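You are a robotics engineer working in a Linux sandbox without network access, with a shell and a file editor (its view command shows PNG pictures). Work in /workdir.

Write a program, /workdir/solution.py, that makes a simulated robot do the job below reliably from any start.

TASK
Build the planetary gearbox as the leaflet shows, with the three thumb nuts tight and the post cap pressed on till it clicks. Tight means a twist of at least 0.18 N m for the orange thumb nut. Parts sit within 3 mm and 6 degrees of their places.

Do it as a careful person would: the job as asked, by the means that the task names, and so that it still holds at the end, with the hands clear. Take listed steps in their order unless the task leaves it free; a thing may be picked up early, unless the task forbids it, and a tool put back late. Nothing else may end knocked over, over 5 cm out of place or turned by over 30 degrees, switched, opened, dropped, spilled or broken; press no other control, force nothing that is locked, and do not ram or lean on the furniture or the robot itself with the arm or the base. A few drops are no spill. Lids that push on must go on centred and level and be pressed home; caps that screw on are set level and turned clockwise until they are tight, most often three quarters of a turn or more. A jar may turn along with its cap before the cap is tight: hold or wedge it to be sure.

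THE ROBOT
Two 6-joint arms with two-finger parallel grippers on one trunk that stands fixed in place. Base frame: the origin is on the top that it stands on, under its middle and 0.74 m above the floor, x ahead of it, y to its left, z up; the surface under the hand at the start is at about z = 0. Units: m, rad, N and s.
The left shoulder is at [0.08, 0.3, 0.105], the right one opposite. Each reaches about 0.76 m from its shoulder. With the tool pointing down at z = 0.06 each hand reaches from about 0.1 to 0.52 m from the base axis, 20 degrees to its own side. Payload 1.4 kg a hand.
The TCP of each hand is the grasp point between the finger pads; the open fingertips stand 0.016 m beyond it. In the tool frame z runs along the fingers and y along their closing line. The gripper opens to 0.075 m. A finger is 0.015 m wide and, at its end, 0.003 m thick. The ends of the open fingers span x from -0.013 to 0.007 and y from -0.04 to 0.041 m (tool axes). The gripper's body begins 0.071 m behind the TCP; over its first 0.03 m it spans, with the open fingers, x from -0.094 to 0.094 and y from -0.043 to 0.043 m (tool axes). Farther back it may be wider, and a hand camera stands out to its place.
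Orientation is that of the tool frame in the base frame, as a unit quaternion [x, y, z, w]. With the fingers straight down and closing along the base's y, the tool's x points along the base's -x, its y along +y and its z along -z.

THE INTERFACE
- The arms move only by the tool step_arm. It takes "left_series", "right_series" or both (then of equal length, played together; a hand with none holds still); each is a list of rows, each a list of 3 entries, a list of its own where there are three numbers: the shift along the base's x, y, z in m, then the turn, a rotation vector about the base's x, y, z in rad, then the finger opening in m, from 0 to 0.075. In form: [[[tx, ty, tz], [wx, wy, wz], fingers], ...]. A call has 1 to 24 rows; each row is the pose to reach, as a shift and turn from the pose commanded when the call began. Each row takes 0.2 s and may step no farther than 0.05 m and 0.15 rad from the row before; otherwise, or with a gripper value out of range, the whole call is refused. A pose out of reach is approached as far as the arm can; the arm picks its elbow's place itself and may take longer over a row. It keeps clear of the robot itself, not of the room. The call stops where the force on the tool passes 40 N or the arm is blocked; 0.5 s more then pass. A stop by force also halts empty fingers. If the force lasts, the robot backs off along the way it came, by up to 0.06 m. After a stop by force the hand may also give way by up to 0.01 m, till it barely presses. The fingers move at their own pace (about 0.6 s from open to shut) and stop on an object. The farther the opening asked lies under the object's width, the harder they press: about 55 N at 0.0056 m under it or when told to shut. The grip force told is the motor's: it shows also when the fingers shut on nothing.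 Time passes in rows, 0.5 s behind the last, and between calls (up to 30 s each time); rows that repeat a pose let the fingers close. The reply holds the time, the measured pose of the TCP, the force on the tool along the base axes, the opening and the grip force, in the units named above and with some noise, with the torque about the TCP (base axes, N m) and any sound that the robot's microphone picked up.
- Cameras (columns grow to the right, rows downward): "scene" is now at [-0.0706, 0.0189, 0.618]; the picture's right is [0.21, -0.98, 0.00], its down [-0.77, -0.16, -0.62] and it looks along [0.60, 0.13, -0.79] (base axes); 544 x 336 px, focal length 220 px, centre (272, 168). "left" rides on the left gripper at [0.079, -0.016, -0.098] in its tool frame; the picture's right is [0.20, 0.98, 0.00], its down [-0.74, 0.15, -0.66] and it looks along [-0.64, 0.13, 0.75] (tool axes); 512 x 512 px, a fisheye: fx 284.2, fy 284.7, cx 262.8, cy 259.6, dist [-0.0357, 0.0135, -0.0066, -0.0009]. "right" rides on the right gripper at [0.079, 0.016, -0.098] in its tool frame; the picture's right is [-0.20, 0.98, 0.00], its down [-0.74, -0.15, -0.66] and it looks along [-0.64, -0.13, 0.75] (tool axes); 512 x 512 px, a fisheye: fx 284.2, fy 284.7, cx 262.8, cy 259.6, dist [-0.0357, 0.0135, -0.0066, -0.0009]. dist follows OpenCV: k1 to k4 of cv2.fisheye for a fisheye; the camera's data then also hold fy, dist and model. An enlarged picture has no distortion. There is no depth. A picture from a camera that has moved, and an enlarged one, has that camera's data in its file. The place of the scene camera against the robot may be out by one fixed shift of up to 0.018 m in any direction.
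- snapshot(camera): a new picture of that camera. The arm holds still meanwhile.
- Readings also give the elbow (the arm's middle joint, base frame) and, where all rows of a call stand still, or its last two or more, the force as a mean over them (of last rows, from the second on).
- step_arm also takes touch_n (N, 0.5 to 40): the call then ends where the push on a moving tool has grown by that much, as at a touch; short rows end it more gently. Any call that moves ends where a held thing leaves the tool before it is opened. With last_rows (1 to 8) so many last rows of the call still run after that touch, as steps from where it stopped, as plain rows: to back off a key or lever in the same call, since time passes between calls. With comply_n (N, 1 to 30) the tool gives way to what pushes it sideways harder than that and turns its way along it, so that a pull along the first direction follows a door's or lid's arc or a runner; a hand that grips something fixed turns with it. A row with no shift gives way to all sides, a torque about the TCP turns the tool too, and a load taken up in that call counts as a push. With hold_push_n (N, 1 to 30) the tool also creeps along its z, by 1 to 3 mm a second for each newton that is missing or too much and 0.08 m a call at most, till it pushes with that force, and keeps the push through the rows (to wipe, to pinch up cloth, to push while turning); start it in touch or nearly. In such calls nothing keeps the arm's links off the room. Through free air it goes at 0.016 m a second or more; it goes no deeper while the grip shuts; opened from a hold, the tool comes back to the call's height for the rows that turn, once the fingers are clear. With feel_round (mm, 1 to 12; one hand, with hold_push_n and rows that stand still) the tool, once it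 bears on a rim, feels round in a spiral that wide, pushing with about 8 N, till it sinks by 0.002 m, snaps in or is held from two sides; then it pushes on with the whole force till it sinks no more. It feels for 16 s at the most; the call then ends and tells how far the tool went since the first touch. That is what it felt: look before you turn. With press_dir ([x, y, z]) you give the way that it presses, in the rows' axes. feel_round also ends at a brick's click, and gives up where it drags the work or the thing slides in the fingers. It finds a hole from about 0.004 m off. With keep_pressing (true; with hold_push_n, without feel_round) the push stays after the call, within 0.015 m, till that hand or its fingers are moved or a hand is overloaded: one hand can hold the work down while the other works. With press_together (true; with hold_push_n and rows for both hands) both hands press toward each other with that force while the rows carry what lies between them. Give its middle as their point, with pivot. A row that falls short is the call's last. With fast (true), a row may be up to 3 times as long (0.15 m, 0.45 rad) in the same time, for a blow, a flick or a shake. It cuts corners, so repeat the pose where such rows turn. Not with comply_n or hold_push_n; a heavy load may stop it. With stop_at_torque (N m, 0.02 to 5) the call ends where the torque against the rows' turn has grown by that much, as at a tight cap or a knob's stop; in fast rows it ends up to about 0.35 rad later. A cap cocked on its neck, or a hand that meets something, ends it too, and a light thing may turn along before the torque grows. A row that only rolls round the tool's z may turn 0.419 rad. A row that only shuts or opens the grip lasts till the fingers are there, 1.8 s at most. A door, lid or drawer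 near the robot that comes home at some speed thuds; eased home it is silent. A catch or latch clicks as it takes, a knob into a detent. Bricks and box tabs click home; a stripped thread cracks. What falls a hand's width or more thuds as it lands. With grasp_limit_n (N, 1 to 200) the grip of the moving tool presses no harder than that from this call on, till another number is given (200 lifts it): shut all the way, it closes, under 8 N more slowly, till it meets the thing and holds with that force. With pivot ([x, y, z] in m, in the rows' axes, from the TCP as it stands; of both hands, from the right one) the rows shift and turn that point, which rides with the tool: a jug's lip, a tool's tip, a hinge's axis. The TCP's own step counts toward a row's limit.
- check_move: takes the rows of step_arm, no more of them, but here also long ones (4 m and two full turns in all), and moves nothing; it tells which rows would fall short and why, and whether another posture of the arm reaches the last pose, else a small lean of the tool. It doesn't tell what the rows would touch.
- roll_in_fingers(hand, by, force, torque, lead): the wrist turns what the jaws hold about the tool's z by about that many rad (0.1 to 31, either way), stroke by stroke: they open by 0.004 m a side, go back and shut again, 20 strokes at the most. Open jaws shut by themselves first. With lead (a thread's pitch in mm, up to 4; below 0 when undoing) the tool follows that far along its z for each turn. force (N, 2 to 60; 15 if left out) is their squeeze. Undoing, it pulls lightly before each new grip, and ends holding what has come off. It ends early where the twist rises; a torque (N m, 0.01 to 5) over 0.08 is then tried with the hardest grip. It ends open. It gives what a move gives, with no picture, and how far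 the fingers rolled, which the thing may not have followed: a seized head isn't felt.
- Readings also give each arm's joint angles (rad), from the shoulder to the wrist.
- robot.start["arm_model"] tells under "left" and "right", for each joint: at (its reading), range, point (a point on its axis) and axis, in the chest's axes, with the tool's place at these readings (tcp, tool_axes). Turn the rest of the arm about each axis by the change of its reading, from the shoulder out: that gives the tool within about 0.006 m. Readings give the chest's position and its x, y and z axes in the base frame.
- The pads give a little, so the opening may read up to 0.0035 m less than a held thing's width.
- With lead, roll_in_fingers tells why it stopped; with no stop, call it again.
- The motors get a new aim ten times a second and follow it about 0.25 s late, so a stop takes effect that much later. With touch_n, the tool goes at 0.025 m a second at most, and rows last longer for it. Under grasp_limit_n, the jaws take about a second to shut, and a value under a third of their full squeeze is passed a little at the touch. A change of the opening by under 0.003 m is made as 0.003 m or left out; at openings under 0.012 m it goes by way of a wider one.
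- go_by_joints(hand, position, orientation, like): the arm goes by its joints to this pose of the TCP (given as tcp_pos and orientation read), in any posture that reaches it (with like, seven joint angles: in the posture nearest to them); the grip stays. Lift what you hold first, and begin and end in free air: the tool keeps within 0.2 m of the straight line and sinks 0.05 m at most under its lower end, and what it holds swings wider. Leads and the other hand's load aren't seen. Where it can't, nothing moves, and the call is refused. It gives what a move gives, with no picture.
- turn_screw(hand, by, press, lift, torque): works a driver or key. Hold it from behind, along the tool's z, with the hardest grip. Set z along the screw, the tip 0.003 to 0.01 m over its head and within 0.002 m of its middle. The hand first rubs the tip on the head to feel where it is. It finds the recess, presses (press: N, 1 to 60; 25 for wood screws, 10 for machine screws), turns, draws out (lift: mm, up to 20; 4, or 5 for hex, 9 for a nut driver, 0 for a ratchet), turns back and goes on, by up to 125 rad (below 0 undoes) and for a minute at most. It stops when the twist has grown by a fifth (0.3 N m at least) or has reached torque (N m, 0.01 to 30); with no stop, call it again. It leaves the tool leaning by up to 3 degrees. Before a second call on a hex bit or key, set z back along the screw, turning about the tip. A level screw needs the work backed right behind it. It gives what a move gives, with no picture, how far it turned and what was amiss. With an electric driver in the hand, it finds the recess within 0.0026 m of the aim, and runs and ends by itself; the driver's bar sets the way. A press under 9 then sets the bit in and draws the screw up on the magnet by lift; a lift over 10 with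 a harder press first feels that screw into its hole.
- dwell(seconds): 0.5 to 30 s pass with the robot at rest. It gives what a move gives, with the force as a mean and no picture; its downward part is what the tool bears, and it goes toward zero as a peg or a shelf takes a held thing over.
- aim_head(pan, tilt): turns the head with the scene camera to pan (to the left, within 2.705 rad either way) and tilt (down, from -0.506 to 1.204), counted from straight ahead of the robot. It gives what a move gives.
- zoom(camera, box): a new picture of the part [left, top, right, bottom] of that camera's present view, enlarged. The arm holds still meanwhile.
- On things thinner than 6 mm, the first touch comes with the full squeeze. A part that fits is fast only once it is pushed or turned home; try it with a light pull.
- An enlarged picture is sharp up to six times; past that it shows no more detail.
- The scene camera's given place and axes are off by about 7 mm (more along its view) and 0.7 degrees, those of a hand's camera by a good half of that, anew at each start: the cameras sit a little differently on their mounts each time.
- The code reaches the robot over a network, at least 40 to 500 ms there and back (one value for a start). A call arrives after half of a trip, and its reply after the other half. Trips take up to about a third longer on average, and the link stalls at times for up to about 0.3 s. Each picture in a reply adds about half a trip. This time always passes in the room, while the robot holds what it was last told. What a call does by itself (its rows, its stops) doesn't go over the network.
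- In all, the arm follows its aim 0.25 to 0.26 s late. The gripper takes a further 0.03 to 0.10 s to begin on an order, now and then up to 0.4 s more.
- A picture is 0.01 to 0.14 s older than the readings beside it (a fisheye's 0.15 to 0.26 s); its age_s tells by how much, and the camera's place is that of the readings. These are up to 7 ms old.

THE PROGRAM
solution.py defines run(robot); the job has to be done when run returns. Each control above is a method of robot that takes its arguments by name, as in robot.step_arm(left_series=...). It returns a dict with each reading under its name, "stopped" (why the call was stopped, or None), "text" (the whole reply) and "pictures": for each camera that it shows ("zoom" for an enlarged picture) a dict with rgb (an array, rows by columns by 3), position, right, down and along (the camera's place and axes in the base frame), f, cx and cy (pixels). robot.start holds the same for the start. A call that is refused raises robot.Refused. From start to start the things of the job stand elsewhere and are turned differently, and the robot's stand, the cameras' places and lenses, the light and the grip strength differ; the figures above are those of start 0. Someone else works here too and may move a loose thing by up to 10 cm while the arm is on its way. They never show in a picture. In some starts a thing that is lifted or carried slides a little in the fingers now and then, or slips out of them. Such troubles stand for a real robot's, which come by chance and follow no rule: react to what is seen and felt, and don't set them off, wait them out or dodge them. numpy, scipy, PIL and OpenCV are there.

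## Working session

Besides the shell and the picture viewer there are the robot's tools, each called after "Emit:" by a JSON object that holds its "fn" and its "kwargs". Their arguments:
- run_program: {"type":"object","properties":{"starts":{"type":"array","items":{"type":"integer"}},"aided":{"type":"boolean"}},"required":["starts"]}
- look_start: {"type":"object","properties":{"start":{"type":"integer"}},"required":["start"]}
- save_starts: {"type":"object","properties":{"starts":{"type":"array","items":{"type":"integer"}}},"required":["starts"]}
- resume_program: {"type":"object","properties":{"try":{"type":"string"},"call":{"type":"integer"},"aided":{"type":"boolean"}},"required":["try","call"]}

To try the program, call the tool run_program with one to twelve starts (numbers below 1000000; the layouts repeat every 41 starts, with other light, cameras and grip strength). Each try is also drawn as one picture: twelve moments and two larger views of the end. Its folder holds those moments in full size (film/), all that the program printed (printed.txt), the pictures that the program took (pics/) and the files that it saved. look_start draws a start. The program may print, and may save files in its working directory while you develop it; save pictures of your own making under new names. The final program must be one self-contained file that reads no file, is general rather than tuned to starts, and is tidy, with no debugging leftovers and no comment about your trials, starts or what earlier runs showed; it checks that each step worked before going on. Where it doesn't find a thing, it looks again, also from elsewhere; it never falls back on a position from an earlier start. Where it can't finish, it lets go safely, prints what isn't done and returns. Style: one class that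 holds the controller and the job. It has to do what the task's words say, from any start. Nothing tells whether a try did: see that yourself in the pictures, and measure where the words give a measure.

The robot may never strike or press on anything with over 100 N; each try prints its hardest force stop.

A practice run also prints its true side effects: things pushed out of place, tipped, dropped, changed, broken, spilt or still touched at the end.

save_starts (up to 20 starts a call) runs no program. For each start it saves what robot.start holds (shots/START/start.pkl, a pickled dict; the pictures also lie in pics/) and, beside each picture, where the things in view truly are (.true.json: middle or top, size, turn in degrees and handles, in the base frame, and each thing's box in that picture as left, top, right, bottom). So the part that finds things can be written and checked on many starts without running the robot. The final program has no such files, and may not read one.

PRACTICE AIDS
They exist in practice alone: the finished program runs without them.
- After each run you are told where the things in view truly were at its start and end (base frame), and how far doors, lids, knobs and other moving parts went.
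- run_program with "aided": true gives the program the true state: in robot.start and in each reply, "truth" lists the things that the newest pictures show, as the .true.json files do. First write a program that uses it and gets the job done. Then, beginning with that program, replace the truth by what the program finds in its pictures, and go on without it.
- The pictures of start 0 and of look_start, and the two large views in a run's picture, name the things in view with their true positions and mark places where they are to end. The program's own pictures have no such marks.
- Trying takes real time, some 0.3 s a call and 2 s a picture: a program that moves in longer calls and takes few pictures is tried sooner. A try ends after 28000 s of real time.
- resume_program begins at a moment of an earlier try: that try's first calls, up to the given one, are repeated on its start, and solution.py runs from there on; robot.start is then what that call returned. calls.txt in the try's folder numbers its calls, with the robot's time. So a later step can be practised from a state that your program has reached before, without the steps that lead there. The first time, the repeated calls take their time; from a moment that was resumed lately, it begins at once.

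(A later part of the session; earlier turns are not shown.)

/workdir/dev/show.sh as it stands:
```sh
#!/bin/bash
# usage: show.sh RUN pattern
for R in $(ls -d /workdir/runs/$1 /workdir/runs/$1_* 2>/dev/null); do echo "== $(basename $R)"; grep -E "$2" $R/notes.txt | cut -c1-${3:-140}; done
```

Emit:
{"fn": "run_program", "kwargs": {"starts": [87,82,83,85,88,97,46,89], "aided": true}}

```text
start 87: the program crashed; ended at 187 s after 105 calls; force stops 0; side effects: none; picture: runs/035_start87/film.png
truly, at the start (base frame, m): gearbox base middle [0.31, 0.195, 0.045], turned -98.0 degrees; sealed bearing middle [0.291, 0.45, 0.005], turned 103.0 degrees; planet carrier middle [0.169, 0.268, 0.016], turned -108.0 degrees; ring gear middle [0.411, 0.421, 0.024], turned 86.0 degrees; planet gear middle [0.307, 0.54, 0.014], turned -11.0 degrees; planet gear middle [0.245, 0.394, 0.014], turned 166.0 degrees; planet gear middle [0.121, 0.505, 0.014], turned -114.0 degrees; sun gear middle [0.467, 0.211, 0.025], turned 153.0 degrees; three-armed cover middle [0.388, -0.064, 0.004], turned 157.0 degrees; hand crank middle [0.267, 0.019, 0.018], turned 103.0 degrees; orange thumb nut middle [0.26, -0.042, 0.008], turned -13.0 degrees; orange thumb nut middle [0.078, 0.158, 0.008], turned -107.0 degrees; orange thumb nut middle [0.452, 0.126, 0.008], turned 13.0 degrees; post cap middle [0.435, 0.296, 0.008], turned 36.0 degrees; yellow fuse middle [0.395, -0.248, 0.017], turned -90.0 degrees; radio module middle [0.445, -0.248, 0.024], turned -90.0 degrees
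truly, at the end (base frame, m): gearbox base middle [0.31, 0.195, 0.045], turned -98.0 degrees; sealed bearing middle [0.291, 0.45, 0.005], turned 103.0 degrees; planet carrier middle [0.169, 0.268, 0.016], turned -108.0 degrees; ring gear middle [0.411, 0.421, 0.024], turned 86.0 degrees; planet gear middle [0.307, 0.54, 0.014], turned -11.0 degrees; planet gear middle [0.245, 0.394, 0.014], turned 166.0 degrees; planet gear middle [0.121, 0.505, 0.014], turned -114.0 degrees; sun gear middle [0.467, 0.211, 0.025], turned 153.0 degrees; three-armed cover middle [0.388, -0.064, 0.004], turned 157.0 degrees; hand crank middle [0.173, -0.018, 0.012], turned 174.0 degrees; orange thumb nut middle [0.26, -0.042, 0.008], turned -13.0 degrees; orange thumb nut middle [0.078, 0.158, 0.008], turned -107.0 degrees; orange thumb nut middle [0.452, 0.126, 0.008], turned 13.0 degrees; post cap middle [0.435, 0.296, 0.008], turned 36.0 degrees; driver module middle [0.195, -0.183, 0.019], turned -90.0 degrees; driver module middle [0.245, -0.183, 0.019], turned -90.0 degrees
Traceback (most recent call last):
  File "solution.py", line 10, in run
    for k in rng.permutation(5): exercise(g,*todo[k])
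                                 ~~~~~~~~^^^^^^^^^^^^
  File "<string>", line 38, in exercise
  File "/tmp/built_9236.py", line 1561, in pick
    there = self.confirm(arm, part)
  File "/tmp/built_9236.py", line 1394, in confirm
    frame = self.examine(arm, part.kind, part.pose, part)
  File "/tmp/built_9236.py", line 1337, in examine
    floor = floor_map(view, arm.tint, middle, kind.radius + 0.07, 1.2 * MM, others)
  File "/tmp/built_9236.py", line 834, in floor_map
    labels = colour_labels(sample(log_colours(view.picture, 0.8), pixels) - tint.astype(np.float32), cell)
                                                                            ^^^^^^^^^^^
AttributeError: 'NoneType' object has no attribute 'astype'

start 82: the program ran to its end; ended at 599 s after 411 calls; force stops 0; side effects: none; picture: runs/035_start82/film.png
truly, at the start (base frame, m): gearbox base middle [0.408, 0.011, 0.045], turned -179.0 degrees; sealed bearing middle [0.22, 0.308, 0.005], turned -121.0 degrees; planet carrier middle [0.286, 0.167, 0.016], turned -156.0 degrees; ring gear middle [0.396, 0.404, 0.024], turned 6.0 degrees; planet gear middle [0.433, 0.251, 0.014], turned 36.0 degrees; planet gear middle [0.074, 0.157, 0.014], turned 63.0 degrees; planet gear middle [0.247, 0.473, 0.014], turned -177.0 degrees; sun gear middle [0.15, -0.02, 0.025], turned -165.0 degrees; three-armed cover middle [0.331, -0.175, 0.004], turned -172.0 degrees; hand crank middle [0.343, 0.282, 0.018], turned 84.0 degrees; orange thumb nut middle [0.207, 0.027, 0.008], turned -112.0 degrees; orange thumb nut middle [0.114, -0.171, 0.008], turned 164.0 degrees; orange thumb nut middle [0.185, 0.083, 0.008], turned 62.0 degrees; post cap middle [0.374, 0.212, 0.008],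 turned 122.0 degrees; driver module middle [0.395, -0.283, 0.019], turned -90.0 degrees; yellow fuse middle [0.395, -0.348, 0.017], turned -90.0 degrees
truly, at the end (base frame, m): gearbox base middle [0.408, 0.011, 0.045], turned -179.0 degrees; sealed bearing middle [0.22, 0.308, 0.005], turned -121.0 degrees; planet carrier middle [0.286, 0.167, 0.016], turned -156.0 degrees; ring gear middle [0.396, 0.404, 0.024], turned 6.0 degrees; planet gear middle [0.412, 0.287, 0.014], turned 11.0 degrees; planet gear middle [0.074, 0.157, 0.014], turned 63.0 degrees; sun gear middle [0.213, 0.161, 0.025], turned 159.0 degrees; three-armed cover middle [0.331, -0.175, 0.004], turned -172.0 degrees; orange thumb nut middle [0.207, 0.027, 0.008], turned -112.0 degrees; orange thumb nut middle [0.114, -0.171, 0.008], turned 164.0 degrees; orange thumb nut middle [0.243, 0.108, 0.008], turned 129.0 degrees; post cap middle [0.318, 0.231, 0.008], turned 67.0 degrees; leaflet middle [0.604, 0.122, 0.133], turned -90.0 degrees; driver module middle [0.245, -0.283, 0.019], turned -90.0 degrees; driver module middle [0.195, -0.283, 0.019], turned -90.0 degrees; driver module middle [0.295, -0.283, 0.019], turned -90.0 degrees

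start 83: the program crashed; ended at 370 s after 235 calls; force stops 0; side effects: none; picture: runs/035_start83/film.png
truly, at the start (base frame, m): gearbox base middle [0.266, 0.024, 0.045], turned 168.0 degrees; sealed bearing middle [0.208, 0.347, 0.005], turned -136.0 degrees; planet carrier middle [0.201, 0.201, 0.016], turned 66.0 degrees; ring gear middle [0.354, 0.207, 0.024], turned 3.0 degrees; planet gear middle [0.097, 0.098, 0.014], turned 11.0 degrees; planet gear middle [0.125, -0.096, 0.014], turned 31.0 degrees; planet gear middle [0.399, 0.08, 0.014], turned -149.0 degrees; sun gear middle [0.11, 0.193, 0.025], turned -157.0 degrees; three-armed cover middle [0.382, -0.223, 0.004], turned -167.0 degrees; hand crank middle [0.236, -0.144, 0.018], turned 48.0 degrees; orange thumb nut middle [0.388, -0.066, 0.008], turned 102.0 degrees; orange thumb nut middle [0.113, -0.025, 0.008], turned 80.0 degrees; orange thumb nut middle [0.135, -0.232, 0.008], turned 38.0 degrees; post cap middle [0.274, 0.356, 0.008], turned -174.0 degrees; driver module middle [0.395, -0.383, 0.019], turned -90.0 degrees; driver module middle [0.345, -0.383, 0.019], turned -90.0 degrees
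truly, at the end (base frame, m): gearbox base middle [0.266, 0.024, 0.045], turned 168.0 degrees; sealed bearing middle [0.208, 0.347, 0.005], turned -136.0 degrees; planet carrier middle [0.201, 0.201, 0.016], turned 66.0 degrees; ring gear middle [0.354, 0.207, 0.024], turned 3.0 degrees; planet gear middle [0.097, 0.098, 0.014], turned 11.0 degrees; planet gear middle [0.125, -0.096, 0.014], turned 31.0 degrees; planet gear middle [0.406, -0.115, 0.014], turned -113.0 degrees; sun gear middle [0.11, 0.193, 0.025], turned -157.0 degrees; three-armed cover middle [0.382, -0.223, 0.004], turned -167.0 degrees; hand crank middle [0.225, -0.1, 0.012], turned 151.0 degrees; orange thumb nut middle [0.406, 0.018, 0.008], turned 85.0 degrees; orange thumb nut middle [0.113, -0.025, 0.008], turned 80.0 degrees; orange thumb nut middle [0.135, -0.232, 0.008], turned 38.0 degrees; post cap middle [0.274, 0.356, 0.008], turned -174.0 degrees; driver module middle [0.195, -0.383, 0.019], turned -90.0 degrees; driver module middle [0.245, -0.383, 0.019], turned -90.0 degrees
Traceback (most recent call last):
  File "solution.py", line 10, in run
    for k in rng.permutation(5): exercise(g,*todo[k])
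                                 ~~~~~~~~^^^^^^^^^^^^
  File "<string>", line 38, in exercise
  File "/tmp/built_9252.py", line 1561, in pick
    there = self.confirm(arm, part)
  File "/tmp/built_9252.py", line 1394, in confirm
    frame = self.examine(arm, part.kind, part.pose, part)
  File "/tmp/built_9252.py", line 1337, in examine
    floor = floor_map(view, arm.tint, middle, kind.radius + 0.07, 1.2 * MM, others)
  File "/tmp/built_9252.py", line 834, in floor_map
    labels = colour_labels(sample(log_colours(view.picture, 0.8), pixels) - tint.astype(np.float32), cell)
                                                                            ^^^^^^^^^^^
AttributeError: 'NoneType' object has no attribute 'astype'

start 85: the program ran to its end; ended at 358 s after 272 calls; force stops 0; side effects: none; picture: runs/035_start85/film.png
truly, at the start (base frame, m): gearbox base middle [0.304, 0.328, 0.045], turned -89.0 degrees; sealed bearing middle [0.388, 0.489, 0.005], turned -154.0 degrees; planet carrier middle [0.277, 0.483, 0.016], turned 105.0 degrees; ring gear middle [0.411, 0.602, 0.024], turned -76.0 degrees; planet gear middle [0.152, 0.345, 0.014], turned -170.0 degrees; planet gear middle [0.161, 0.473, 0.014], turned 142.0 degrees; planet gear middle [0.089, 0.583, 0.014], turned 54.0 degrees; sun gear middle [0.248, 0.178, 0.025], turned 180.0 degrees; three-armed cover middle [0.375, 0.083, 0.004], turned -11.0 degrees; hand crank middle [0.422, 0.2, 0.018], turned -30.0 degrees; orange thumb nut middle [0.194, 0.031, 0.008], turned 143.0 degrees; orange thumb nut middle [0.214, 0.101, 0.008], turned 160.0 degrees; orange thumb nut middle [0.44, 0.272, 0.008], turned -133.0 degrees; post cap middle [-0.004, 0.421, 0.008], turned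 -171.0 degrees; fan cover middle [0.41, -0.318, 0.034], turned -90.0 degrees; controller base middle [0.26, -0.318, 0.025], turned -90.0 degrees
truly, at the end (base frame, m): gearbox base middle [0.304, 0.328, 0.045], turned -89.0 degrees; sealed bearing middle [0.388, 0.489, 0.005], turned -154.0 degrees; planet carrier middle [0.277, 0.483, 0.016], turned 105.0 degrees; ring gear middle [0.411, 0.602, 0.024], turned -76.0 degrees; planet gear middle [0.151, 0.348, 0.014], turned -163.0 degrees; planet gear middle [0.089, 0.583, 0.014], turned 54.0 degrees; sun gear middle [0.283, 0.142, 0.015], turned -135.0 degrees; three-armed cover middle [0.379, 0.082, 0.004], turned -11.0 degrees; hand crank middle [0.156, 0.301, 0.012], turned -94.0 degrees; orange thumb nut middle [0.194, 0.031, 0.008], turned 143.0 degrees; orange thumb nut middle [0.214, 0.101, 0.008], turned 160.0 degrees; orange thumb nut middle [0.34, 0.181, 0.008], turned 132.0 degrees; post cap middle [-0.004, 0.421, 0.008], turned -171.0 degrees; driver module middle [0.195, -0.083, 0.019], turned -90.0 degrees; driver module middle [0.245, -0.083, 0.019], turned -90.0 degrees; driver module middle [0.295, -0.083, 0.019], turned -90.0 degrees

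start 88: the program ran to its end; ended at 653 s after 455 calls; force stops 0; side effects: none; picture: runs/035_start88/film.png
truly, at the start (base frame, m): gearbox base middle [0.294, 0.044, 0.045], turned -76.0 degrees; sealed bearing middle [0.155, 0.215, 0.005], turned -125.0 degrees; planet carrier middle [0.148, 0.005, 0.016], turned -105.0 degrees; ring gear middle [0.389, 0.27, 0.024], turned 88.0 degrees; planet gear middle [0.162, 0.127, 0.014], turned 82.0 degrees; planet gear middle [0.285, 0.318, 0.014], turned 77.0 degrees; planet gear middle [0.258, 0.237, 0.014], turned -27.0 degrees; sun gear middle [0.175, -0.102, 0.025], turned 158.0 degrees; three-armed cover middle [0.362, -0.215, 0.004], turned 43.0 degrees; hand crank middle [0.16, -0.194, 0.018], turned 158.0 degrees; orange thumb nut middle [0.155, -0.324, 0.008], turned 100.0 degrees; orange thumb nut middle [0.436, -0.053, 0.008], turned 125.0 degrees; orange thumb nut middle [0.244, -0.095, 0.008], turned 93.0 degrees; post cap middle [0.331, -0.087, 0.008], turned 28.0 degrees; driver module middle [0.395, -0.383, 0.019], turned -90.0 degrees; driver module middle [0.345, -0.383, 0.019], turned -90.0 degrees
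truly, at the end (base frame, m): gearbox base middle [0.294, 0.044, 0.045], turned -76.0 degrees; sealed bearing middle [0.155, 0.215, 0.005], turned -125.0 degrees; planet carrier middle [0.148, 0.005, 0.016], turned -105.0 degrees; ring gear middle [0.389, 0.27, 0.024], turned 88.0 degrees; planet gear middle [0.162, 0.127, 0.014], turned 82.0 degrees; planet gear middle [0.407, 0.166, 0.014], turned 50.0 degrees; sun gear middle [0.427, -0.058, 0.025], turned -64.0 degrees; three-armed cover middle [0.362, -0.215, 0.004], turned 43.0 degrees; hand crank middle [0.16, -0.194, 0.018], turned 158.0 degrees; orange thumb nut middle [0.155, -0.324, 0.008], turned 100.0 degrees; orange thumb nut middle [0.423, 0.035, 0.008], turned -100.0 degrees; orange thumb nut middle [0.244, -0.095, 0.008], turned 93.0 degrees; post cap middle [0.218, 0.145, 0.008], turned 2.0 degrees; leaflet middle [0.603, 0.011, 0.133], turned -92.0 degrees; driver module middle [0.345, -0.383, 0.019], turned -90.0 degrees; driver module middle [0.395, -0.383, 0.019], turned -90.0 degrees

start 97: the program ran to its end; ended at 673 s after 393 calls; force stops 0; side effects: none; picture: runs/035_start97/film.png
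truly, at the start (base frame, m): gearbox base middle [0.333, 0.185, 0.045], turned -86.0 degrees; sealed bearing middle [0.145, 0.185, 0.005], turned 172.0 degrees; planet carrier middle [0.268, 0.473, 0.016], turned 155.0 degrees; ring gear middle [0.452, 0.421, 0.024], turned -84.0 degrees; planet gear middle [0.295, 0.31, 0.014], turned -72.0 degrees; planet gear middle [0.161, 0.279, 0.014], turned 171.0 degrees; planet gear middle [0.303, 0.384, 0.014], turned 109.0 degrees; sun gear middle [0.242, 0.068, 0.025], turned -146.0 degrees; three-armed cover middle [0.151, -0.079, 0.004], turned -161.0 degrees; hand crank middle [0.313, 0.002, 0.018], turned -10.0 degrees; orange thumb nut middle [0.412, 0.04, 0.008], turned 17.0 degrees; orange thumb nut middle [0.477, 0.034, 0.008], turned 34.0 degrees; orange thumb nut middle [0.282, -0.049, 0.008], turned -8.0 degrees; post cap middle [0.494, 0.207, 0.008], turned -132.0 degrees; terminal plug middle [0.395, -0.298, 0.019], turned -90.0 degrees; yellow fuse middle [0.445, -0.298, 0.017], turned -90.0 degrees
truly, at the end (base frame, m): gearbox base middle [0.333, 0.185, 0.045], turned -86.0 degrees; sealed bearing middle [0.145, 0.185, 0.005], turned 172.0 degrees; planet carrier middle [0.268, 0.473, 0.016], turned 155.0 degrees; ring gear middle [0.452, 0.421, 0.024], turned -84.0 degrees; planet gear middle [0.161, 0.279, 0.014], turned 171.0 degrees; planet gear middle [0.303, 0.384, 0.014], turned 109.0 degrees; sun gear middle [0.254, 0.073, 0.014], turned 74.0 degrees; three-armed cover middle [0.151, -0.079, 0.004], turned -161.0 degrees; hand crank middle [0.35, 0.048, 0.018], turned 40.0 degrees; orange thumb nut middle [0.437, -0.013, 0.008], turned -79.0 degrees; orange thumb nut middle [0.477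, 0.034, 0.008], turned 34.0 degrees; orange thumb nut middle [0.282, -0.049, 0.008], turned -8.0 degrees; post cap middle [0.347, 0.369, 0.008], turned -139.0 degrees; driver module middle [0.245, -0.233, 0.019], turned -90.0 degrees; driver module middle [0.295, -0.233, 0.019], turned -90.0 degrees; driver module middle [0.345, -0.233, 0.019], turned -90.0 degrees

start 46: the program ran to its end; ended at 587 s after 425 calls; force stops 0; side effects: none; picture: runs/035_start46/film.png
truly, at the start (base frame, m): gearbox base middle [0.31, 0.195, 0.045], turned -98.0 degrees; sealed bearing middle [0.291, 0.45, 0.005], turned 103.0 degrees; planet carrier middle [0.169, 0.268, 0.016], turned -108.0 degrees; ring gear middle [0.411, 0.421, 0.024], turned 86.0 degrees; planet gear middle [0.307, 0.54, 0.014], turned -11.0 degrees; planet gear middle [0.245, 0.394, 0.014], turned 166.0 degrees; planet gear middle [0.121, 0.505, 0.014], turned -114.0 degrees; sun gear middle [0.467, 0.211, 0.025], turned 153.0 degrees; three-armed cover middle [0.388, -0.064, 0.004], turned 157.0 degrees; hand crank middle [0.267, 0.019, 0.018], turned 103.0 degrees; orange thumb nut middle [0.26, -0.042, 0.008], turned -13.0 degrees; orange thumb nut middle [0.078, 0.158, 0.008], turned -107.0 degrees; orange thumb nut middle [0.452, 0.126, 0.008], turned 13.0 degrees; post cap middle [0.435, 0.296, 0.008], turned 36.0 degrees; yellow fuse middle [0.395, -0.248, 0.017], turned -90.0 degrees; radio module middle [0.445, -0.248, 0.024], turned -90.0 degrees
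truly, at the end (base frame, m): gearbox base middle [0.31, 0.195, 0.045], turned -98.0 degrees; sealed bearing middle [0.291, 0.45, 0.005], turned 103.0 degrees; planet carrier middle [0.169, 0.268, 0.016], turned -108.0 degrees; ring gear middle [0.411, 0.421, 0.024], turned 86.0 degrees; planet gear middle [0.307, 0.54, 0.014], turned -11.0 degrees; planet gear middle [0.192, 0.422, 0.014], turned 27.0 degrees; planet gear middle [0.121, 0.505, 0.014], turned -114.0 degrees; sun gear middle [0.265, 0.04, 0.025], turned 27.0 degrees; three-armed cover middle [0.388, -0.064, 0.004], turned 157.0 degrees; hand crank middle [0.185, 0.022, 0.018], turned 74.0 degrees; orange thumb nut middle [0.26, -0.042, 0.008], turned -13.0 degrees; orange thumb nut middle [0.078, 0.158, 0.008], turned -107.0 degrees; orange thumb nut middle [0.195, 0.167, 0.008], turned 94.0 degrees; post cap middle [0.398, 0.302, 0.008], turned 36.0 degrees; leaflet middle [0.604, 0.222, 0.133], turned -90.0 degrees

start 89: the program crashed; ended at 393 s after 244 calls; force stops 0; side effects: none; picture: runs/035_start89/film.png
truly, at the start (base frame, m): gearbox base middle [0.287, 0.003, 0.045], turned -95.0 degrees; sealed bearing middle [0.156, 0.167, 0.005], turned 77.0 degrees; planet carrier middle [0.447, -0.083, 0.016], turned 48.0 degrees; ring gear middle [0.368, 0.306, 0.024], turned 31.0 degrees; planet gear middle [0.13, 0.028, 0.014], turned 175.0 degrees; planet gear middle [0.444, 0.158, 0.014], turned 53.0 degrees; planet gear middle [0.173, 0.255, 0.014], turned 72.0 degrees; sun gear middle [0.451, 0.059, 0.025], turned 167.0 degrees; three-armed cover middle [0.426, -0.26, 0.004], turned 133.0 degrees; hand crank middle [0.237, -0.146, 0.018], turned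 61.0 degrees; orange thumb nut middle [0.169, -0.213, 0.008], turned -158.0 degrees; orange thumb nut middle [0.285, -0.24, 0.008], turned 107.0 degrees; orange thumb nut middle [0.147, -0.054, 0.008], turned -148.0 degrees; post cap middle [0.279, 0.162, 0.008], turned -174.0 degrees; driver module middle [0.395, -0.383, 0.019], turned -90.0 degrees; driver module middle [0.345, -0.383, 0.019], turned -90.0 degrees
truly, at the end (base frame, m): gearbox base middle [0.287, 0.003, 0.045], turned -95.0 degrees; sealed bearing middle [0.156, 0.167, 0.005], turned 77.0 degrees; planet carrier middle [0.447, -0.083, 0.016], turned 48.0 degrees; ring gear middle [0.368, 0.306, 0.024], turned 31.0 degrees; planet gear middle [0.13, 0.028, 0.014], turned 175.0 degrees; planet gear middle [0.444, 0.158, 0.014], turned 53.0 degrees; planet gear middle [0.173, 0.255, 0.014], turned 72.0 degrees; sun gear middle [0.426, 0.04, 0.025], turned 144.0 degrees; three-armed cover middle [0.426, -0.26, 0.004], turned 133.0 degrees; hand crank middle [0.34, 0.15, 0.008], turned 139.0 degrees; orange thumb nut middle [0.169, -0.213, 0.008], turned -158.0 degrees; orange thumb nut middle [0.285, -0.24, 0.008], turned 107.0 degrees; orange thumb nut middle [0.225, -0.128, 0.012], turned -60.0 degrees; post cap middle [0.279, 0.162, 0.008], turned -174.0 degrees; driver module middle [0.195, -0.383, 0.019], turned -90.0 degrees; driver module middle [0.245, -0.383, 0.019], turned -90.0 degrees
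Traceback (most recent call last):
  File "solution.py", line 10, in run
    for k in rng.permutation(5): exercise(g,*todo[k])
                                 ~~~~~~~~^^^^^^^^^^^^
  File "<string>", line 38, in exercise
  File "/tmp/built_9264.py", line 1561, in pick
    there = self.confirm(arm, part)
  File "/tmp/built_9264.py", line 1394, in confirm
    frame = self.examine(arm, part.kind, part.pose, part)
  File "/tmp/built_9264.py", line 1337, in examine
    floor = floor_map(view, arm.tint, middle, kind.radius + 0.07, 1.2 * MM, others)
  File "/tmp/built_9264.py", line 834, in floor_map
    labels = colour_labels(sample(log_colours(view.picture, 0.8), pixels) - tint.astype(np.float32), cell)
                                                                            ^^^^^^^^^^^
AttributeError: 'NoneType' object has no attribute 'astype'
```

```bash
cd /workdir; dev/show.sh 035 'TOPPLE|FOUND|UPRIGHT|SETBACK|resting|ABORT|width' 170 | sed 's/orange thumb //; s/ gear//; s/hand //; s/post //'
```

```text
== 035_start46
76 FOUND nut (453.9 126.9 -0.0 y12.8 t0.0) | truth nut [0.452, 0.126, 0.008] tilt 0 yaw 13.0
88 width nut -0.002
89 TOPPLE nut (398.1 46.3 10.9 y-141.4 t74.6)
108 FOUND nut (396.2 47.9 12.9 y-152.5 t90.0) | truth nut [0.387, 0.043, 0.012] tilt 90 yaw -62.0
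121 width nut -0.0017
122 resting place nut 0.35 0.3703 (193.8 171.3 2.1 y65.3 t20.1)
141 FOUND nut (194.9 167.5 -0.0 y16.7 t0.0) | truth nut [0.195, 0.167, 0.008] tilt 0 yaw 94.0
141 UPRIGHT nut 2
141 FOUND crank (271.2 6.6 -0.0 y102.9 t0.0) | truth crank [0.267, 0.019, 0.018] tilt 0 yaw 103.0
154 width crank -0.0017
155 TOPPLE crank (201.7 10.0 14.9 y160.1 t74.7)
172 FOUND crank (182.5 9.1 -0.0 y74.3 t0.0) | truth crank [0.185, 0.022, 0.018] tilt 0 yaw 74.0
172 UPRIGHT crank 1
172 FOUND cap (435.1 296.0 -0.0 y0.4 t0.0) | truth cap [0.435, 0.296, 0.008] tilt 0 yaw 36.0
185 width cap -0.0014
186 TOPPLE cap (299.8 343.6 9.0 y92.7 t65.9)
203 FOUND cap (299.2 345.1 10.0 y86.8 t90.0) | truth cap [0.299, 0.353, 0.01] tilt 90 yaw 177.0
217 width cap -0.0014
218 resting place cap 0.42 0.2089 (401.5 301.9 3.9 y-4.3 t24.1)
234 FOUND cap (398.8 302.9 -0.0 y0.4 t0.0) | truth cap [0.398, 0.302, 0.008] tilt 0 yaw 36.0
234 UPRIGHT cap 2
234 FOUND sun (467.1 211.6 -0.0 y63.2 t0.0) | truth sun [0.467, 0.211, 0.025] tilt 0 yaw 153.0
247 width sun -0.001
248 TOPPLE sun (380.0 72.7 15.7 y-117.9 t74.5)
271 FOUND sun (377.6 63.1 18.5 y-155.8 t100.0) | truth sun [0.355, 0.052, 0.014] tilt 101 yaw -66.0
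285 width sun -0.0013
286 resting place sun 0.35 0.1391 (274.6 34.8 5.2 y-52.4 t20.1)
302 FOUND sun (265.2 40.1 -0.0 y26.5 t0.0) | truth sun [0.265, 0.04, 0.025] tilt 0 yaw 27.0
302 UPRIGHT sun 2
302 FOUND planet (245.0 394.3 -0.0 y16.3 t0.0) | truth planet [0.245, 0.394, 0.014] tilt 0 yaw 166.0
315 width planet -0.0008
316 SETBACK the planet slipped out of the fingers
322 FOUND planet (249.6 393.3 -0.0 y8.8 t0.0) | truth planet [0.25, 0.393, 0.014] tilt 0 yaw 159.0
334 width planet -0.0011
335 TOPPLE planet (428.8 100.4 14.7 y-127.1 t65.4)
353 FOUND planet (420.3 113.0 20.5 y111.2 t118.4) | truth planet [0.412, 0.123, 0.014] tilt 118 yaw 44.0
366 width planet -0.0017
367 TOPPLE planet (260.1 348.7 20.4 y-135.1 t116.0)
384 FOUND planet (258.6 349.9 20.5 y-135.6 t118.4) | truth planet [0.252, 0.34, 0.014] tilt 118 yaw 157.0
400 width planet -0.0017
401 resting place planet 0.63 0.3281 (199.0 413.6 9.0 y117.1 t36.1)
425 FOUND planet (192.8 422.2 -0.0 y27.2 t0.0) | truth planet [0.192, 0.422, 0.014] tilt 0 yaw 27.0
425 UPRIGHT planet 4
== 035_start82
74 FOUND sun (163.2 -16.5 -0.0 y15.2 t0.0) | truth sun [0.15, -0.02, 0.025] tilt 0 yaw -165.0
87 width sun -0.0012
88 TOPPLE sun (280.0 16.1 15.9 y157.9 t74.8)
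107 FOUND sun (284.0 22.8 18.5 y62.7 t100.0) | truth sun [0.279, 0.041, 0.014] tilt 100 yaw -27.0
120 width sun -0.0012
121 resting place sun 0.21 0.4575 (227.8 165.3 3.2 y-111.8 t12.0)
139 FOUND sun (227.6 165.9 -0.0 y68.4 t0.0) | truth sun [0.213, 0.161, 0.025] tilt 0 yaw 159.0
139 UPRIGHT sun 2
139 FOUND planet (448.0 253.7 -0.0 y5.6 t0.0) | truth planet [0.433, 0.251, 0.014] tilt 0 yaw 36.0
146 SETBACK the planet is not where it was
149 FOUND planet (486.4 305.5 -0.0 y4.0 t0.0) | truth planet [0.472, 0.302, 0.014] tilt 0 yaw 34.0
162 width planet -0.0016
163 TOPPLE planet (275.1 265.4 14.6 y77.9 t65.4)
181 FOUND planet (273.2 286.8 20.5 y75.0 t118.4) | truth planet [0.258, 0.294, 0.014] tilt 118 yaw -119.0
195 width planet -0.0016
196 resting place planet 0.7 0.4701 (420.0 290.3 9.8 y-18.7 t40.1)
212 FOUND planet (426.7 291.6 -0.0 y11.6 t0.0) | truth planet [0.412, 0.287, 0.014] tilt 0 yaw 11.0
212 UPRIGHT planet 3
212 FOUND crank (356.0 272.3 -0.0 y83.5 t0.0) | truth crank [0.343, 0.282, 0.018] tilt 0 yaw 84.0
225 width crank -0.0016
226 TOPPLE crank (321.6 330.1 14.9 y-2.9 t74.8)
238 FOUND crank (326.4 324.3 15.5 y-21.6 t90.0) | truth crank [0.322, 0.3, 0.012] tilt 90 yaw -9.0
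251 width crank -0.0012
252 resting place crank 0.35 0.1456 (289.7 -73.2 5.5 y20.1 t20.1)
268 FOUND crank (293.6 -75.6 0.0 y21.1 t0.0) | truth crank [0.292, -0.074, 0.018] tilt 0 yaw 21.0
268 UPRIGHT crank 2
268 FOUND cap (388.5 215.8 -0.0 y-0.2 t0.0) | truth cap [0.374, 0.212, 0.008] tilt 0 yaw 122.0
282 width cap -0.0011
283 TOPPLE cap (255.4 237.0 8.9 y55.2 t65.6)
300 FOUND cap (252.7 237.9 10.0 y86.7 t90.0) | truth cap [0.238, 0.241, 0.01] tilt 90 yaw 177.0
315 width cap -0.0014
316 resting place cap 0.28 0.08922 (331.4 233.5 2.6 y-12.7 t16.0)
332 FOUND cap (333.0 234.8 -0.0 y1.7 t0.0) | truth cap [0.318, 0.231, 0.008] tilt 0 yaw 67.0
332 UPRIGHT cap 2
332 FOUND nut (198.5 86.9 -0.0 y10.3 t0.0) | truth nut [0.185, 0.083, 0.008] tilt 0 yaw 62.0
345 width nut -0.0018
346 TOPPLE nut (169.3 -54.6 11.1 y131.2 t74.9)
366 FOUND nut (175.0 -57.3 12.9 y27.8 t90.0) | truth nut [0.168, -0.057, 0.012] tilt 90 yaw 119.0
366 SETBACK there is no free way for the left arm
370 FOUND nut (175.0 -57.3 12.9 y27.8 t90.0) | truth nut [0.168, -0.057, 0.012] tilt 90 yaw 119.0
382 width nut -0.0015
383 TOPPLE nut (265.8 90.1 19.3 y118.8 t123.5)
399 FOUND nut (257.4 112.1 16.0 y0.0 t180.0) | truth nut [0.243, 0.108, 0.008] tilt 180 yaw 129.0
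408 SETBACK the nut is not where it was
411 FOUND nut (255.8 111.5 -0.0 y-178.2 t0.0) | truth nut [0.243, 0.108, 0.008] tilt 180 yaw 129.0
411 UPRIGHT nut 4
== 035_start83
71 FOUND planet (393.4 82.7 -0.0 y0.9 t0.0) | truth planet [0.399, 0.08, 0.014] tilt 0 yaw -149.0
83 width planet -0.0015
84 TOPPLE planet (331.6 -135.0 14.6 y72.5 t65.9)
101 FOUND planet (344.6 -118.4 20.5 y44.0 t118.4) | truth planet [0.354, -0.11, 0.014] tilt 117 yaw -6.0
114 width planet -0.0015
115 resting place planet 0.63 0.6697 (401.2 -107.5 9.0 y0.8 t36.1)
134 FOUND planet (402.4 -112.4 0.0 y7.1 t0.0) | truth planet [0.406, -0.115, 0.014] tilt 0 yaw -113.0
134 UPRIGHT planet 2
134 FOUND sun (104.8 195.4 -0.0 y23.5 t0.0) | truth sun [0.11, 0.193, 0.025] tilt 0 yaw -157.0
134 SETBACK dev: cannot topple
138 FOUND sun (104.8 195.4 -0.0 y23.5 t0.0) | truth sun [0.11, 0.193, 0.025] tilt 0 yaw -157.0
138 UPRIGHT sun 1
138 FOUND nut (382.0 -63.7 -0.0 y-1.6 t0.0) | truth nut [0.388, -0.066, 0.008] tilt 0 yaw 102.0
152 width nut -0.002
153 TOPPLE nut (243.7 -223.2 11.1 y64.6 t74.9)
170 FOUND nut (236.5 -221.8 12.9 y88.4 t90.0) | truth nut [0.241, -0.217, 0.012] tilt 90 yaw 178.0
183 width nut -0.0015
184 resting place nut 0.21 0.4643 (400.0 25.1 1.2 y33.0 t12.0)
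200 FOUND nut (402.1 20.5 -0.0 y7.8 t0.0) | truth nut [0.406, 0.018, 0.008] tilt 0 yaw 85.0
200 UPRIGHT nut 2
200 FOUND crank (220.7 -152.2 -0.0 y51.1 t0.0) | truth crank [0.236, -0.144, 0.018] tilt 0 yaw 48.0
214 width crank -0.0012
215 TOPPLE crank (253.9 -98.4 14.9 y-44.8 t74.2)
231 FOUND crank (223.3 -120.1 15.5 y138.0 t90.0) | truth crank [0.225, -0.1, 0.012] tilt 90 yaw 151.0
== 035_start85
74 FOUND nut (450.7 273.3 -0.0 y21.1 t0.0) | truth nut [0.44, 0.272, 0.008] tilt 0 yaw -133.0
86 width nut -0.0025
87 TOPPLE nut (347.7 148.4 11.0 y33.2 t74.6)
104 FOUND nut (350.2 152.9 12.9 y61.2 t90.0) | truth nut [0.344, 0.158, 0.012] tilt 90 yaw 151.0
117 width nut -0.0014
118 SETBACK dev: no topple spot
119 resting place nut 1.47 0.4476 (367.2 172.6 12.3 y66.2 t84.2)
134 FOUND nut (376.5 194.8 12.9 y-112.5 t90.0) | truth nut [0.363, 0.18, 0.012] tilt 90 yaw 157.0
138 SETBACK the nut is not where it was
142 FOUND nut (369.0 175.4 12.9 y67.2 t90.0) | truth nut [0.363, 0.18, 0.012] tilt 90 yaw 157.0
155 width nut -0.0014
156 resting place nut 0.28 0.1165 (350.2 181.6 1.7 y-29.1 t16.0)
172 FOUND nut (349.2 182.0 -0.0 y2.3 t0.0) | truth nut [0.34, 0.181, 0.008] tilt 0 yaw 132.0
172 UPRIGHT nut 4
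172 FOUND cap (5.4 422.4 -0.0 y-0.3 t0.0) | truth cap [-0.004, 0.421, 0.008] tilt 0 yaw -171.0
172 SETBACK dev: cannot topple
176 FOUND cap (5.4 422.4 -0.0 y-0.3 t0.0) | truth cap [-0.004, 0.421, 0.008] tilt 0 yaw -171.0
176 UPRIGHT cap 1
176 FOUND sun (257.2 180.0 -0.0 y-0.9 t0.0) | truth sun [0.248, 0.178, 0.025] tilt 0 yaw 180.0
190 width sun -0.0012
191 TOPPLE sun (316.8 127.7 15.9 y109.8 t74.3)
209 FOUND sun (313.9 131.0 18.3 y119.0 t98.4) | truth sun [0.283, 0.142, 0.015] tilt 98 yaw -135.0
209 SETBACK no can take the fallen sun
209 FOUND planet (161.2 345.7 -0.0 y9.4 t0.0) | truth planet [0.152, 0.345, 0.014] tilt 0 yaw -170.0
209 SETBACK dev: cannot topple
213 FOUND planet (161.2 345.7 -0.0 y9.4 t0.0) | truth planet [0.152, 0.345, 0.014] tilt 0 yaw -170.0
213 UPRIGHT planet 1
213 FOUND crank (420.3 208.1 0.0 y-30.4 t0.0) | truth crank [0.422, 0.2, 0.018] tilt 0 yaw -30.0
225 width crank -0.0017
226 TOPPLE crank (222.1 209.3 38.7 y-141.2 t74.9)
245 FOUND crank (235.6 174.7 15.5 y141.4 t90.0) | truth crank [0.204, 0.173, 0.012] tilt 90 yaw 128.0
262 width crank -0.0015
263 resting place crank 0.21 0.3799 (189.0 198.2 3.2 y-31.5 t12.0)
266 SETBACK the crank slipped out of the fingers
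272 FOUND crank (183.8 316.3 15.5 y-107.7 t90.0) | truth crank [0.156, 0.301, 0.012] tilt 90 yaw -94.0
272 SETBACK no can take the fallen crank
== 035_start87
71 FOUND crank (270.3 6.1 -0.0 y103.0 t0.0) | truth crank [0.267, 0.019, 0.018] tilt 0 yaw 103.0
84 width crank -0.0016
85 TOPPLE crank (180.7 -37.2 22.5 y152.6 t74.7)
101 FOUND crank (186.4 -36.8 15.5 y160.8 t90.0) | truth crank [0.173, -0.018, 0.012] tilt 90 yaw 174.0
== 035_start88
85 FOUND cap (322.7 -88.8 -0.0 y-1.9 t0.0) | truth cap [0.331, -0.087, 0.008] tilt 0 yaw 28.0
99 width cap -0.0016
100 TOPPLE cap (424.7 82.6 9.5 y-78.7 t75.0)
184 FOUND cap (425.3 81.1 10.0 y147.8 t90.0) | truth cap [0.425, 0.086, 0.01] tilt 86 yaw -114.0
197 width cap -0.0016
198 TOPPLE cap (356.5 173.8 13.9 y179.9 t109.2)
218 FOUND cap (365.6 175.9 10.0 y-180.0 t90.0) | truth cap [0.365, 0.175, 0.01] tilt 90 yaw -90.0
231 width cap -0.0014
232 resting place cap 0.21 0.3495 (213.9 142.4 2.0 y-162.3 t12.0)
247 FOUND cap (217.3 141.2 0.0 y0.1 t0.0) | truth cap [0.224, 0.14, 0.008] tilt 0 yaw 3.0
247 UPRIGHT cap 3
247 FOUND nut (428.7 -55.1 -0.0 y22.2 t0.0) | truth nut [0.436, -0.053, 0.008] tilt 0 yaw 125.0
260 width nut -0.0017
261 TOPPLE nut (313.0 -122.9 10.9 y153.0 t74.7)
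278 FOUND nut (316.0 -120.8 12.9 y59.5 t90.0) | truth nut [0.326, -0.114, 0.012] tilt 90 yaw -30.0
291 width nut -0.0015
292 TOPPLE nut (304.5 -103.4 17.2 y119.3 t108.6)
308 FOUND nut (308.6 -109.1 12.9 y117.9 t90.0) | truth nut [0.309, -0.104, 0.012] tilt 90 yaw 30.0
321 width nut -0.0015
322 resting place nut 0.21 0.4413 (417.8 41.0 1.2 y45.5 t12.0)
339 FOUND nut (418.1 35.1 -0.0 y2.7 t0.0) | truth nut [0.423, 0.035, 0.008] tilt 0 yaw -100.0
339 UPRIGHT nut 3
339 FOUND crank (165.5 -198.5 -0.0 y158.0 t0.0) | truth crank [0.16, -0.194, 0.018] tilt 0 yaw 158.0
339 SETBACK dev: cannot topple
343 FOUND crank (165.5 -198.5 -0.0 y158.0 t0.0) | truth crank [0.16, -0.194, 0.018] tilt 0 yaw 158.0
343 UPRIGHT crank 1
343 FOUND planet (250.2 237.8 -0.0 y2.9 t0.0) | truth planet [0.258, 0.237, 0.014] tilt 0 yaw -27.0
356 width planet -0.0008
357 TOPPLE planet (421.8 150.7 16.1 y93.5 t75.7)
374 FOUND planet (410.3 158.2 20.5 y131.5 t118.4) | truth planet [0.407, 0.166, 0.014] tilt 118 yaw 50.0
374 SETBACK dev: cannot topple
378 FOUND planet (410.3 158.2 20.5 y131.5 t118.4) | truth planet [0.407, 0.166, 0.014] tilt 118 yaw 50.0
378 SETBACK no can take the fallen planet
378 FOUND sun (168.5 -102.0 -0.0 y67.8 t0.0) | truth sun [0.175, -0.102, 0.025] tilt 0 yaw 158.0
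382 SETBACK the sun is not where it was
385 FOUND sun (169.0 -103.0 0.0 y37.4 t0.0) | truth sun [0.175, -0.102, 0.025] tilt 0 yaw 158.0
389 SETBACK the sun is not where it was
392 FOUND sun (169.2 -103.5 0.0 y67.4 t0.0) | truth sun [0.175, -0.102, 0.025] tilt 0 yaw 158.0
404 width sun -0.0012
405 TOPPLE sun (296.2 -125.8 15.9 y-141.7 t74.5)
423 FOUND sun (302.2 -132.3 18.5 y62.0 t100.0) | truth sun [0.32, -0.111, 0.014] tilt 100 yaw -28.0
436 width sun -0.0012
437 resting place sun 0.21 0.5554 (420.3 -56.8 3.2 y25.2 t12.0)
455 FOUND sun (422.7 -58.4 -0.0 y25.8 t0.0) | truth sun [0.427, -0.058, 0.025] tilt 0 yaw -64.0
455 UPRIGHT sun 4
== 035_start89
72 FOUND planet (162.5 251.3 -0.0 y12.2 t0.0) | truth planet [0.173, 0.255, 0.014] tilt 0 yaw 72.0
72 SETBACK dev: cannot topple
75 FOUND planet (162.5 251.3 -0.0 y12.2 t0.0) | truth planet [0.173, 0.255, 0.014] tilt 0 yaw 72.0
75 UPRIGHT planet 1
75 FOUND sun (442.6 56.0 -0.0 y77.3 t0.0) | truth sun [0.451, 0.059, 0.025] tilt 0 yaw 167.0
87 width sun -0.0014
88 TOPPLE sun (371.8 198.8 16.0 y-40.0 t74.8)
105 FOUND sun (364.1 191.3 18.5 y-121.2 t100.0) | truth sun [0.36, 0.173, 0.014] tilt 101 yaw -131.0
119 width sun -0.001
120 resting place sun 0.35 0.1289 (418.4 36.5 5.2 y-36.4 t20.1)
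138 FOUND sun (415.5 35.8 -0.0 y53.6 t0.0) | truth sun [0.426, 0.04, 0.025] tilt 0 yaw 144.0
138 UPRIGHT sun 2
138 FOUND crank (220.2 -160.2 -0.0 y60.6 t0.0) | truth crank [0.237, -0.146, 0.018] tilt 0 yaw 61.0
151 width crank -0.0014
152 TOPPLE crank (357.1 139.3 15.0 y-12.6 t75.2)
181 FOUND crank (344.3 131.4 16.4 y-41.1 t150.0) | truth crank [0.34, 0.15, 0.008] tilt 149 yaw 139.0
186 SETBACK the crank is not where it was
189 FOUND crank (337.8 124.6 16.4 y-59.5 t150.0) | truth crank [0.34, 0.15, 0.008] tilt 149 yaw 139.0
189 SETBACK no can take the fallen crank
189 FOUND nut (137.6 -56.8 -0.0 y5.5 t0.0) | truth nut [0.147, -0.054, 0.008] tilt 0 yaw -148.0
201 width nut -0.0023
202 TOPPLE nut (206.7 -141.0 10.9 y144.6 t75.2)
219 FOUND nut (207.8 -136.0 12.9 y30.1 t90.0) | truth nut [0.225, -0.128, 0.012] tilt 90 yaw -60.0
227 SETBACK the nut is not where it was
229 FOUND nut (210.9 -132.1 12.9 y26.0 t90.0) | truth nut [0.225, -0.128, 0.012] tilt 90 yaw -60.0
236 SETBACK the nut is not where it was
238 FOUND nut (226.8 -123.4 12.9 y-149.8 t90.0) | truth nut [0.225, -0.128, 0.012] tilt 90 yaw -60.0
== 035_start97
62 FOUND nut (408.4 39.4 -0.0 y15.2 t0.0) | truth nut [0.412, 0.04, 0.008] tilt 0 yaw 17.0
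74 width nut -0.0016
75 TOPPLE nut (379.6 49.6 11.0 y64.4 t74.8)
92 FOUND nut (384.9 49.7 12.9 y56.8 t90.0) | truth nut [0.393, 0.056, 0.012] tilt 90 yaw 149.0
105 width nut -0.0012
106 TOPPLE nut (436.5 -19.4 19.7 y118.9 t155.2)
124 FOUND nut (434.4 -13.8 16.0 y180.0 t180.0) | truth nut [0.437, -0.013, 0.008] tilt 180 yaw -79.0
130 SETBACK the nut is not where it was
133 FOUND nut (432.1 -13.0 -0.0 y177.7 t0.0) | truth nut [0.437, -0.013, 0.008] tilt 180 yaw -79.0
133 UPRIGHT nut 3
133 FOUND planet (291.8 310.6 -0.0 y18.3 t0.0) | truth planet [0.295, 0.31, 0.014] tilt 0 yaw -72.0
146 width planet -0.0006
147 TOPPLE planet (442.8 241.2 15.9 y-96.6 t74.9)
163 FOUND planet (432.4 264.0 20.5 y164.6 t118.4) | truth planet [0.423, 0.265, 0.014] tilt 118 yaw -83.0
176 width planet -0.0014
177 TOPPLE planet (344.5 331.6 27.8 y165.3 t152.0)
193 FOUND planet (360.5 340.6 20.5 y172.2 t118.4) | truth planet [0.352, 0.339, 0.014] tilt 118 yaw -90.0
206 width planet -0.0014
207 resting place planet 0.63 0.3249 (190.6 390.9 9.0 y106.8 t36.1)
229 FOUND planet (192.4 398.3 -0.0 y25.9 t0.0) | truth planet [0.195, 0.398, 0.014] tilt 0 yaw -124.0
229 UPRIGHT planet 3
229 FOUND cap (491.6 206.2 -0.0 y-0.5 t0.0) | truth cap [0.494, 0.207, 0.008] tilt 0 yaw -132.0
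243 width cap -0.001
244 TOPPLE cap (347.4 339.5 9.5 y127.9 t74.6)
261 FOUND cap (347.9 336.2 10.0 y-179.9 t90.0) | truth cap [0.344, 0.337, 0.01] tilt 86 yaw -79.0
274 width cap -0.001
275 TOPPLE cap (360.1 375.0 17.0 y-150.9 t141.0)
291 FOUND cap (343.6 369.0 15.0 y-26.6 t180.0) | truth cap [0.347, 0.369, 0.008] tilt 180 yaw -139.0
296 SETBACK the cap is not where it was
299 FOUND cap (344.5 369.6 0.0 y-26.4 t0.0) | truth cap [0.347, 0.369, 0.008] tilt 180 yaw -139.0
299 UPRIGHT cap 3
299 FOUND crank (296.2 4.5 -0.0 y-10.3 t0.0) | truth crank [0.313, 0.002, 0.018] tilt 0 yaw -10.0
312 width crank -0.0009
313 TOPPLE crank (336.1 24.2 14.9 y-37.5 t75.1)
330 FOUND crank (350.2 19.6 15.5 y-99.5 t90.0) | truth crank [0.335, 0.005, 0.012] tilt 90 yaw -87.0
343 width crank -0.0009
344 resting place crank 0.35 0.1321 (333.5 41.3 5.3 y37.7 t20.1)
362 FOUND crank (335.8 38.8 -0.0 y39.5 t0.0) | truth crank [0.35, 0.048, 0.018] tilt 0 yaw 40.0
362 UPRIGHT crank 2
362 FOUND sun (238.3 67.5 -0.0 y34.0 t0.0) | truth sun [0.242, 0.068, 0.025] tilt 0 yaw -146.0
375 width sun -0.001
376 TOPPLE sun (265.0 49.4 15.7 y122.2 t74.7)
393 FOUND sun (263.1 53.4 18.5 y120.8 t100.0) | truth sun [0.254, 0.073, 0.014] tilt 101 yaw 74.0
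393 SETBACK no can take the fallen sun
```

```bash
cd /workdir; for x in "82 395 411" "97 120 133" "97 288 299"; do set -- $x; echo == $1; awk -v a=$2 -v b=$3 '$1>=a && $1<=b' runs/035_start$1/notes.txt | grep -E "examine" | cut -c1-100; done
```

```text
== 82
399 examine nut  (255.3 110.1 -0.0 y-3.1 t0.0) 0.4464  0.6947 0.35
399 examine nut  (252.6 115.2 3.9 y-73.5 t39.3) 0.2272  0.3492 0.42
399 examine nut  (260.5 106.9 3.9 y159.6 t39.3) 0.3093  0.3791 0.42
399 examine nut  (247.0 99.3 12.9 y51.1 t90.0) 0.2369  0.3432 0.42
399 examine nut  (261.3 114.1 12.9 y-147.9 t90.0) 0.274  0.3162 0.42
399 examine nut  (257.4 112.1 16.0 y0.0 t180.0) 0.7083  0.7333 0.42
407 examine nut  (255.8 111.5 -0.0 y1.0 t0.0) 0.7703  0.8047 0.35
407 examine nut  (250.5 119.4 3.9 y-54.8 t39.3) 0.2916  0.4572 0.42
407 examine nut  (257.7 103.2 3.9 y103.5 t39.3) 0.3621  0.4865 0.42
407 examine nut  (252.4 123.4 12.9 y-73.6 t90.0) 0.3431  0.3111 0.42
407 examine nut  (253.8 108.3 12.9 y78.4 t90.0) 0.3188  0.2718 0.42
407 examine nut  (255.8 111.4 16.0 y-45.0 t180.0) 0.7247  0.7978 0.42
407 examine nut  (255.8 111.4 16.0 y0.4 t180.0) 0.761  0.7894 0.42
== 97
124 examine nut  (432.7 -11.7 -0.0 y0.7 t0.0) 0.5834  0.6474 0.35
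124 examine nut  (433.6 -2.1 3.9 y-101.9 t39.3) 0.3134  0.3296 0.42
124 examine nut  (434.3 -22.8 3.9 y94.5 t39.3) 0.3293  0.3982 0.42
124 examine nut  (436.6 -17.9 12.9 y124.2 t90.0) 0.2666  0.3226 0.42
124 examine nut  (424.0 -1.3 12.9 y-50.8 t90.0) 0.3204  0.3162 0.42
124 examine nut  (434.4 -13.8 16.0 y180.0 t180.0) 0.7371  0.7001 0.42
128 examine nut  (432.1 -13.0 -0.0 y-2.3 t0.0) 0.8069  0.8023 0.35
128 examine nut  (431.5 -5.0 3.9 y-84.9 t39.3) 0.3391  0.4039 0.42
128 examine nut  (429.2 -22.6 3.9 y72.9 t39.3) 0.3695  0.4411 0.42
128 examine nut  (428.1 -21.5 12.9 y63.0 t90.0) 0.3139  0.2648 0.42
128 examine nut  (435.4 -1.3 12.9 y-104.4 t90.0) 0.3574  0.3081 0.42
128 examine nut  (432.1 -13.0 16.0 y-18.4 t180.0) 0.8055  0.817 0.42
128 examine nut  (432.1 -13.0 16.0 y90.0 t180.0) 0.7971  0.8085 0.42
== 97
291 examine cap  (345.4 368.6 0.0 y0.0 t0.0) 0.4905  0.5043 0.35
291 examine cap  (335.8 370.7 10.0 y-11.6 t90.0) 0.3565  0.3497 0.42
291 examine cap  (349.9 367.4 10.0 y165.7 t90.0) 0.346  0.3235 0.42
291 examine cap  (343.6 369.0 15.0 y-26.6 t180.0) 0.5908  0.5975 0.42
295 examine cap  (344.5 369.6 0.0 y0.1 t0.0) 0.5668  0.5444 0.35
295 examine cap  (347.1 378.3 10.0 y-134.9 t90.0) 0.3639  0.2468 0.42
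295 examine cap  (343.7 359.4 10.0 y100.6 t90.0) 0.2941  0.2806 0.42
295 examine cap  (343.2 369.4 15.0 y0.0 t180.0) 0.5774  0.615 0.42
295 examine cap  (343.2 369.4 15.0 y-26.6 t180.0) 0.5817  0.5822 0.42
```

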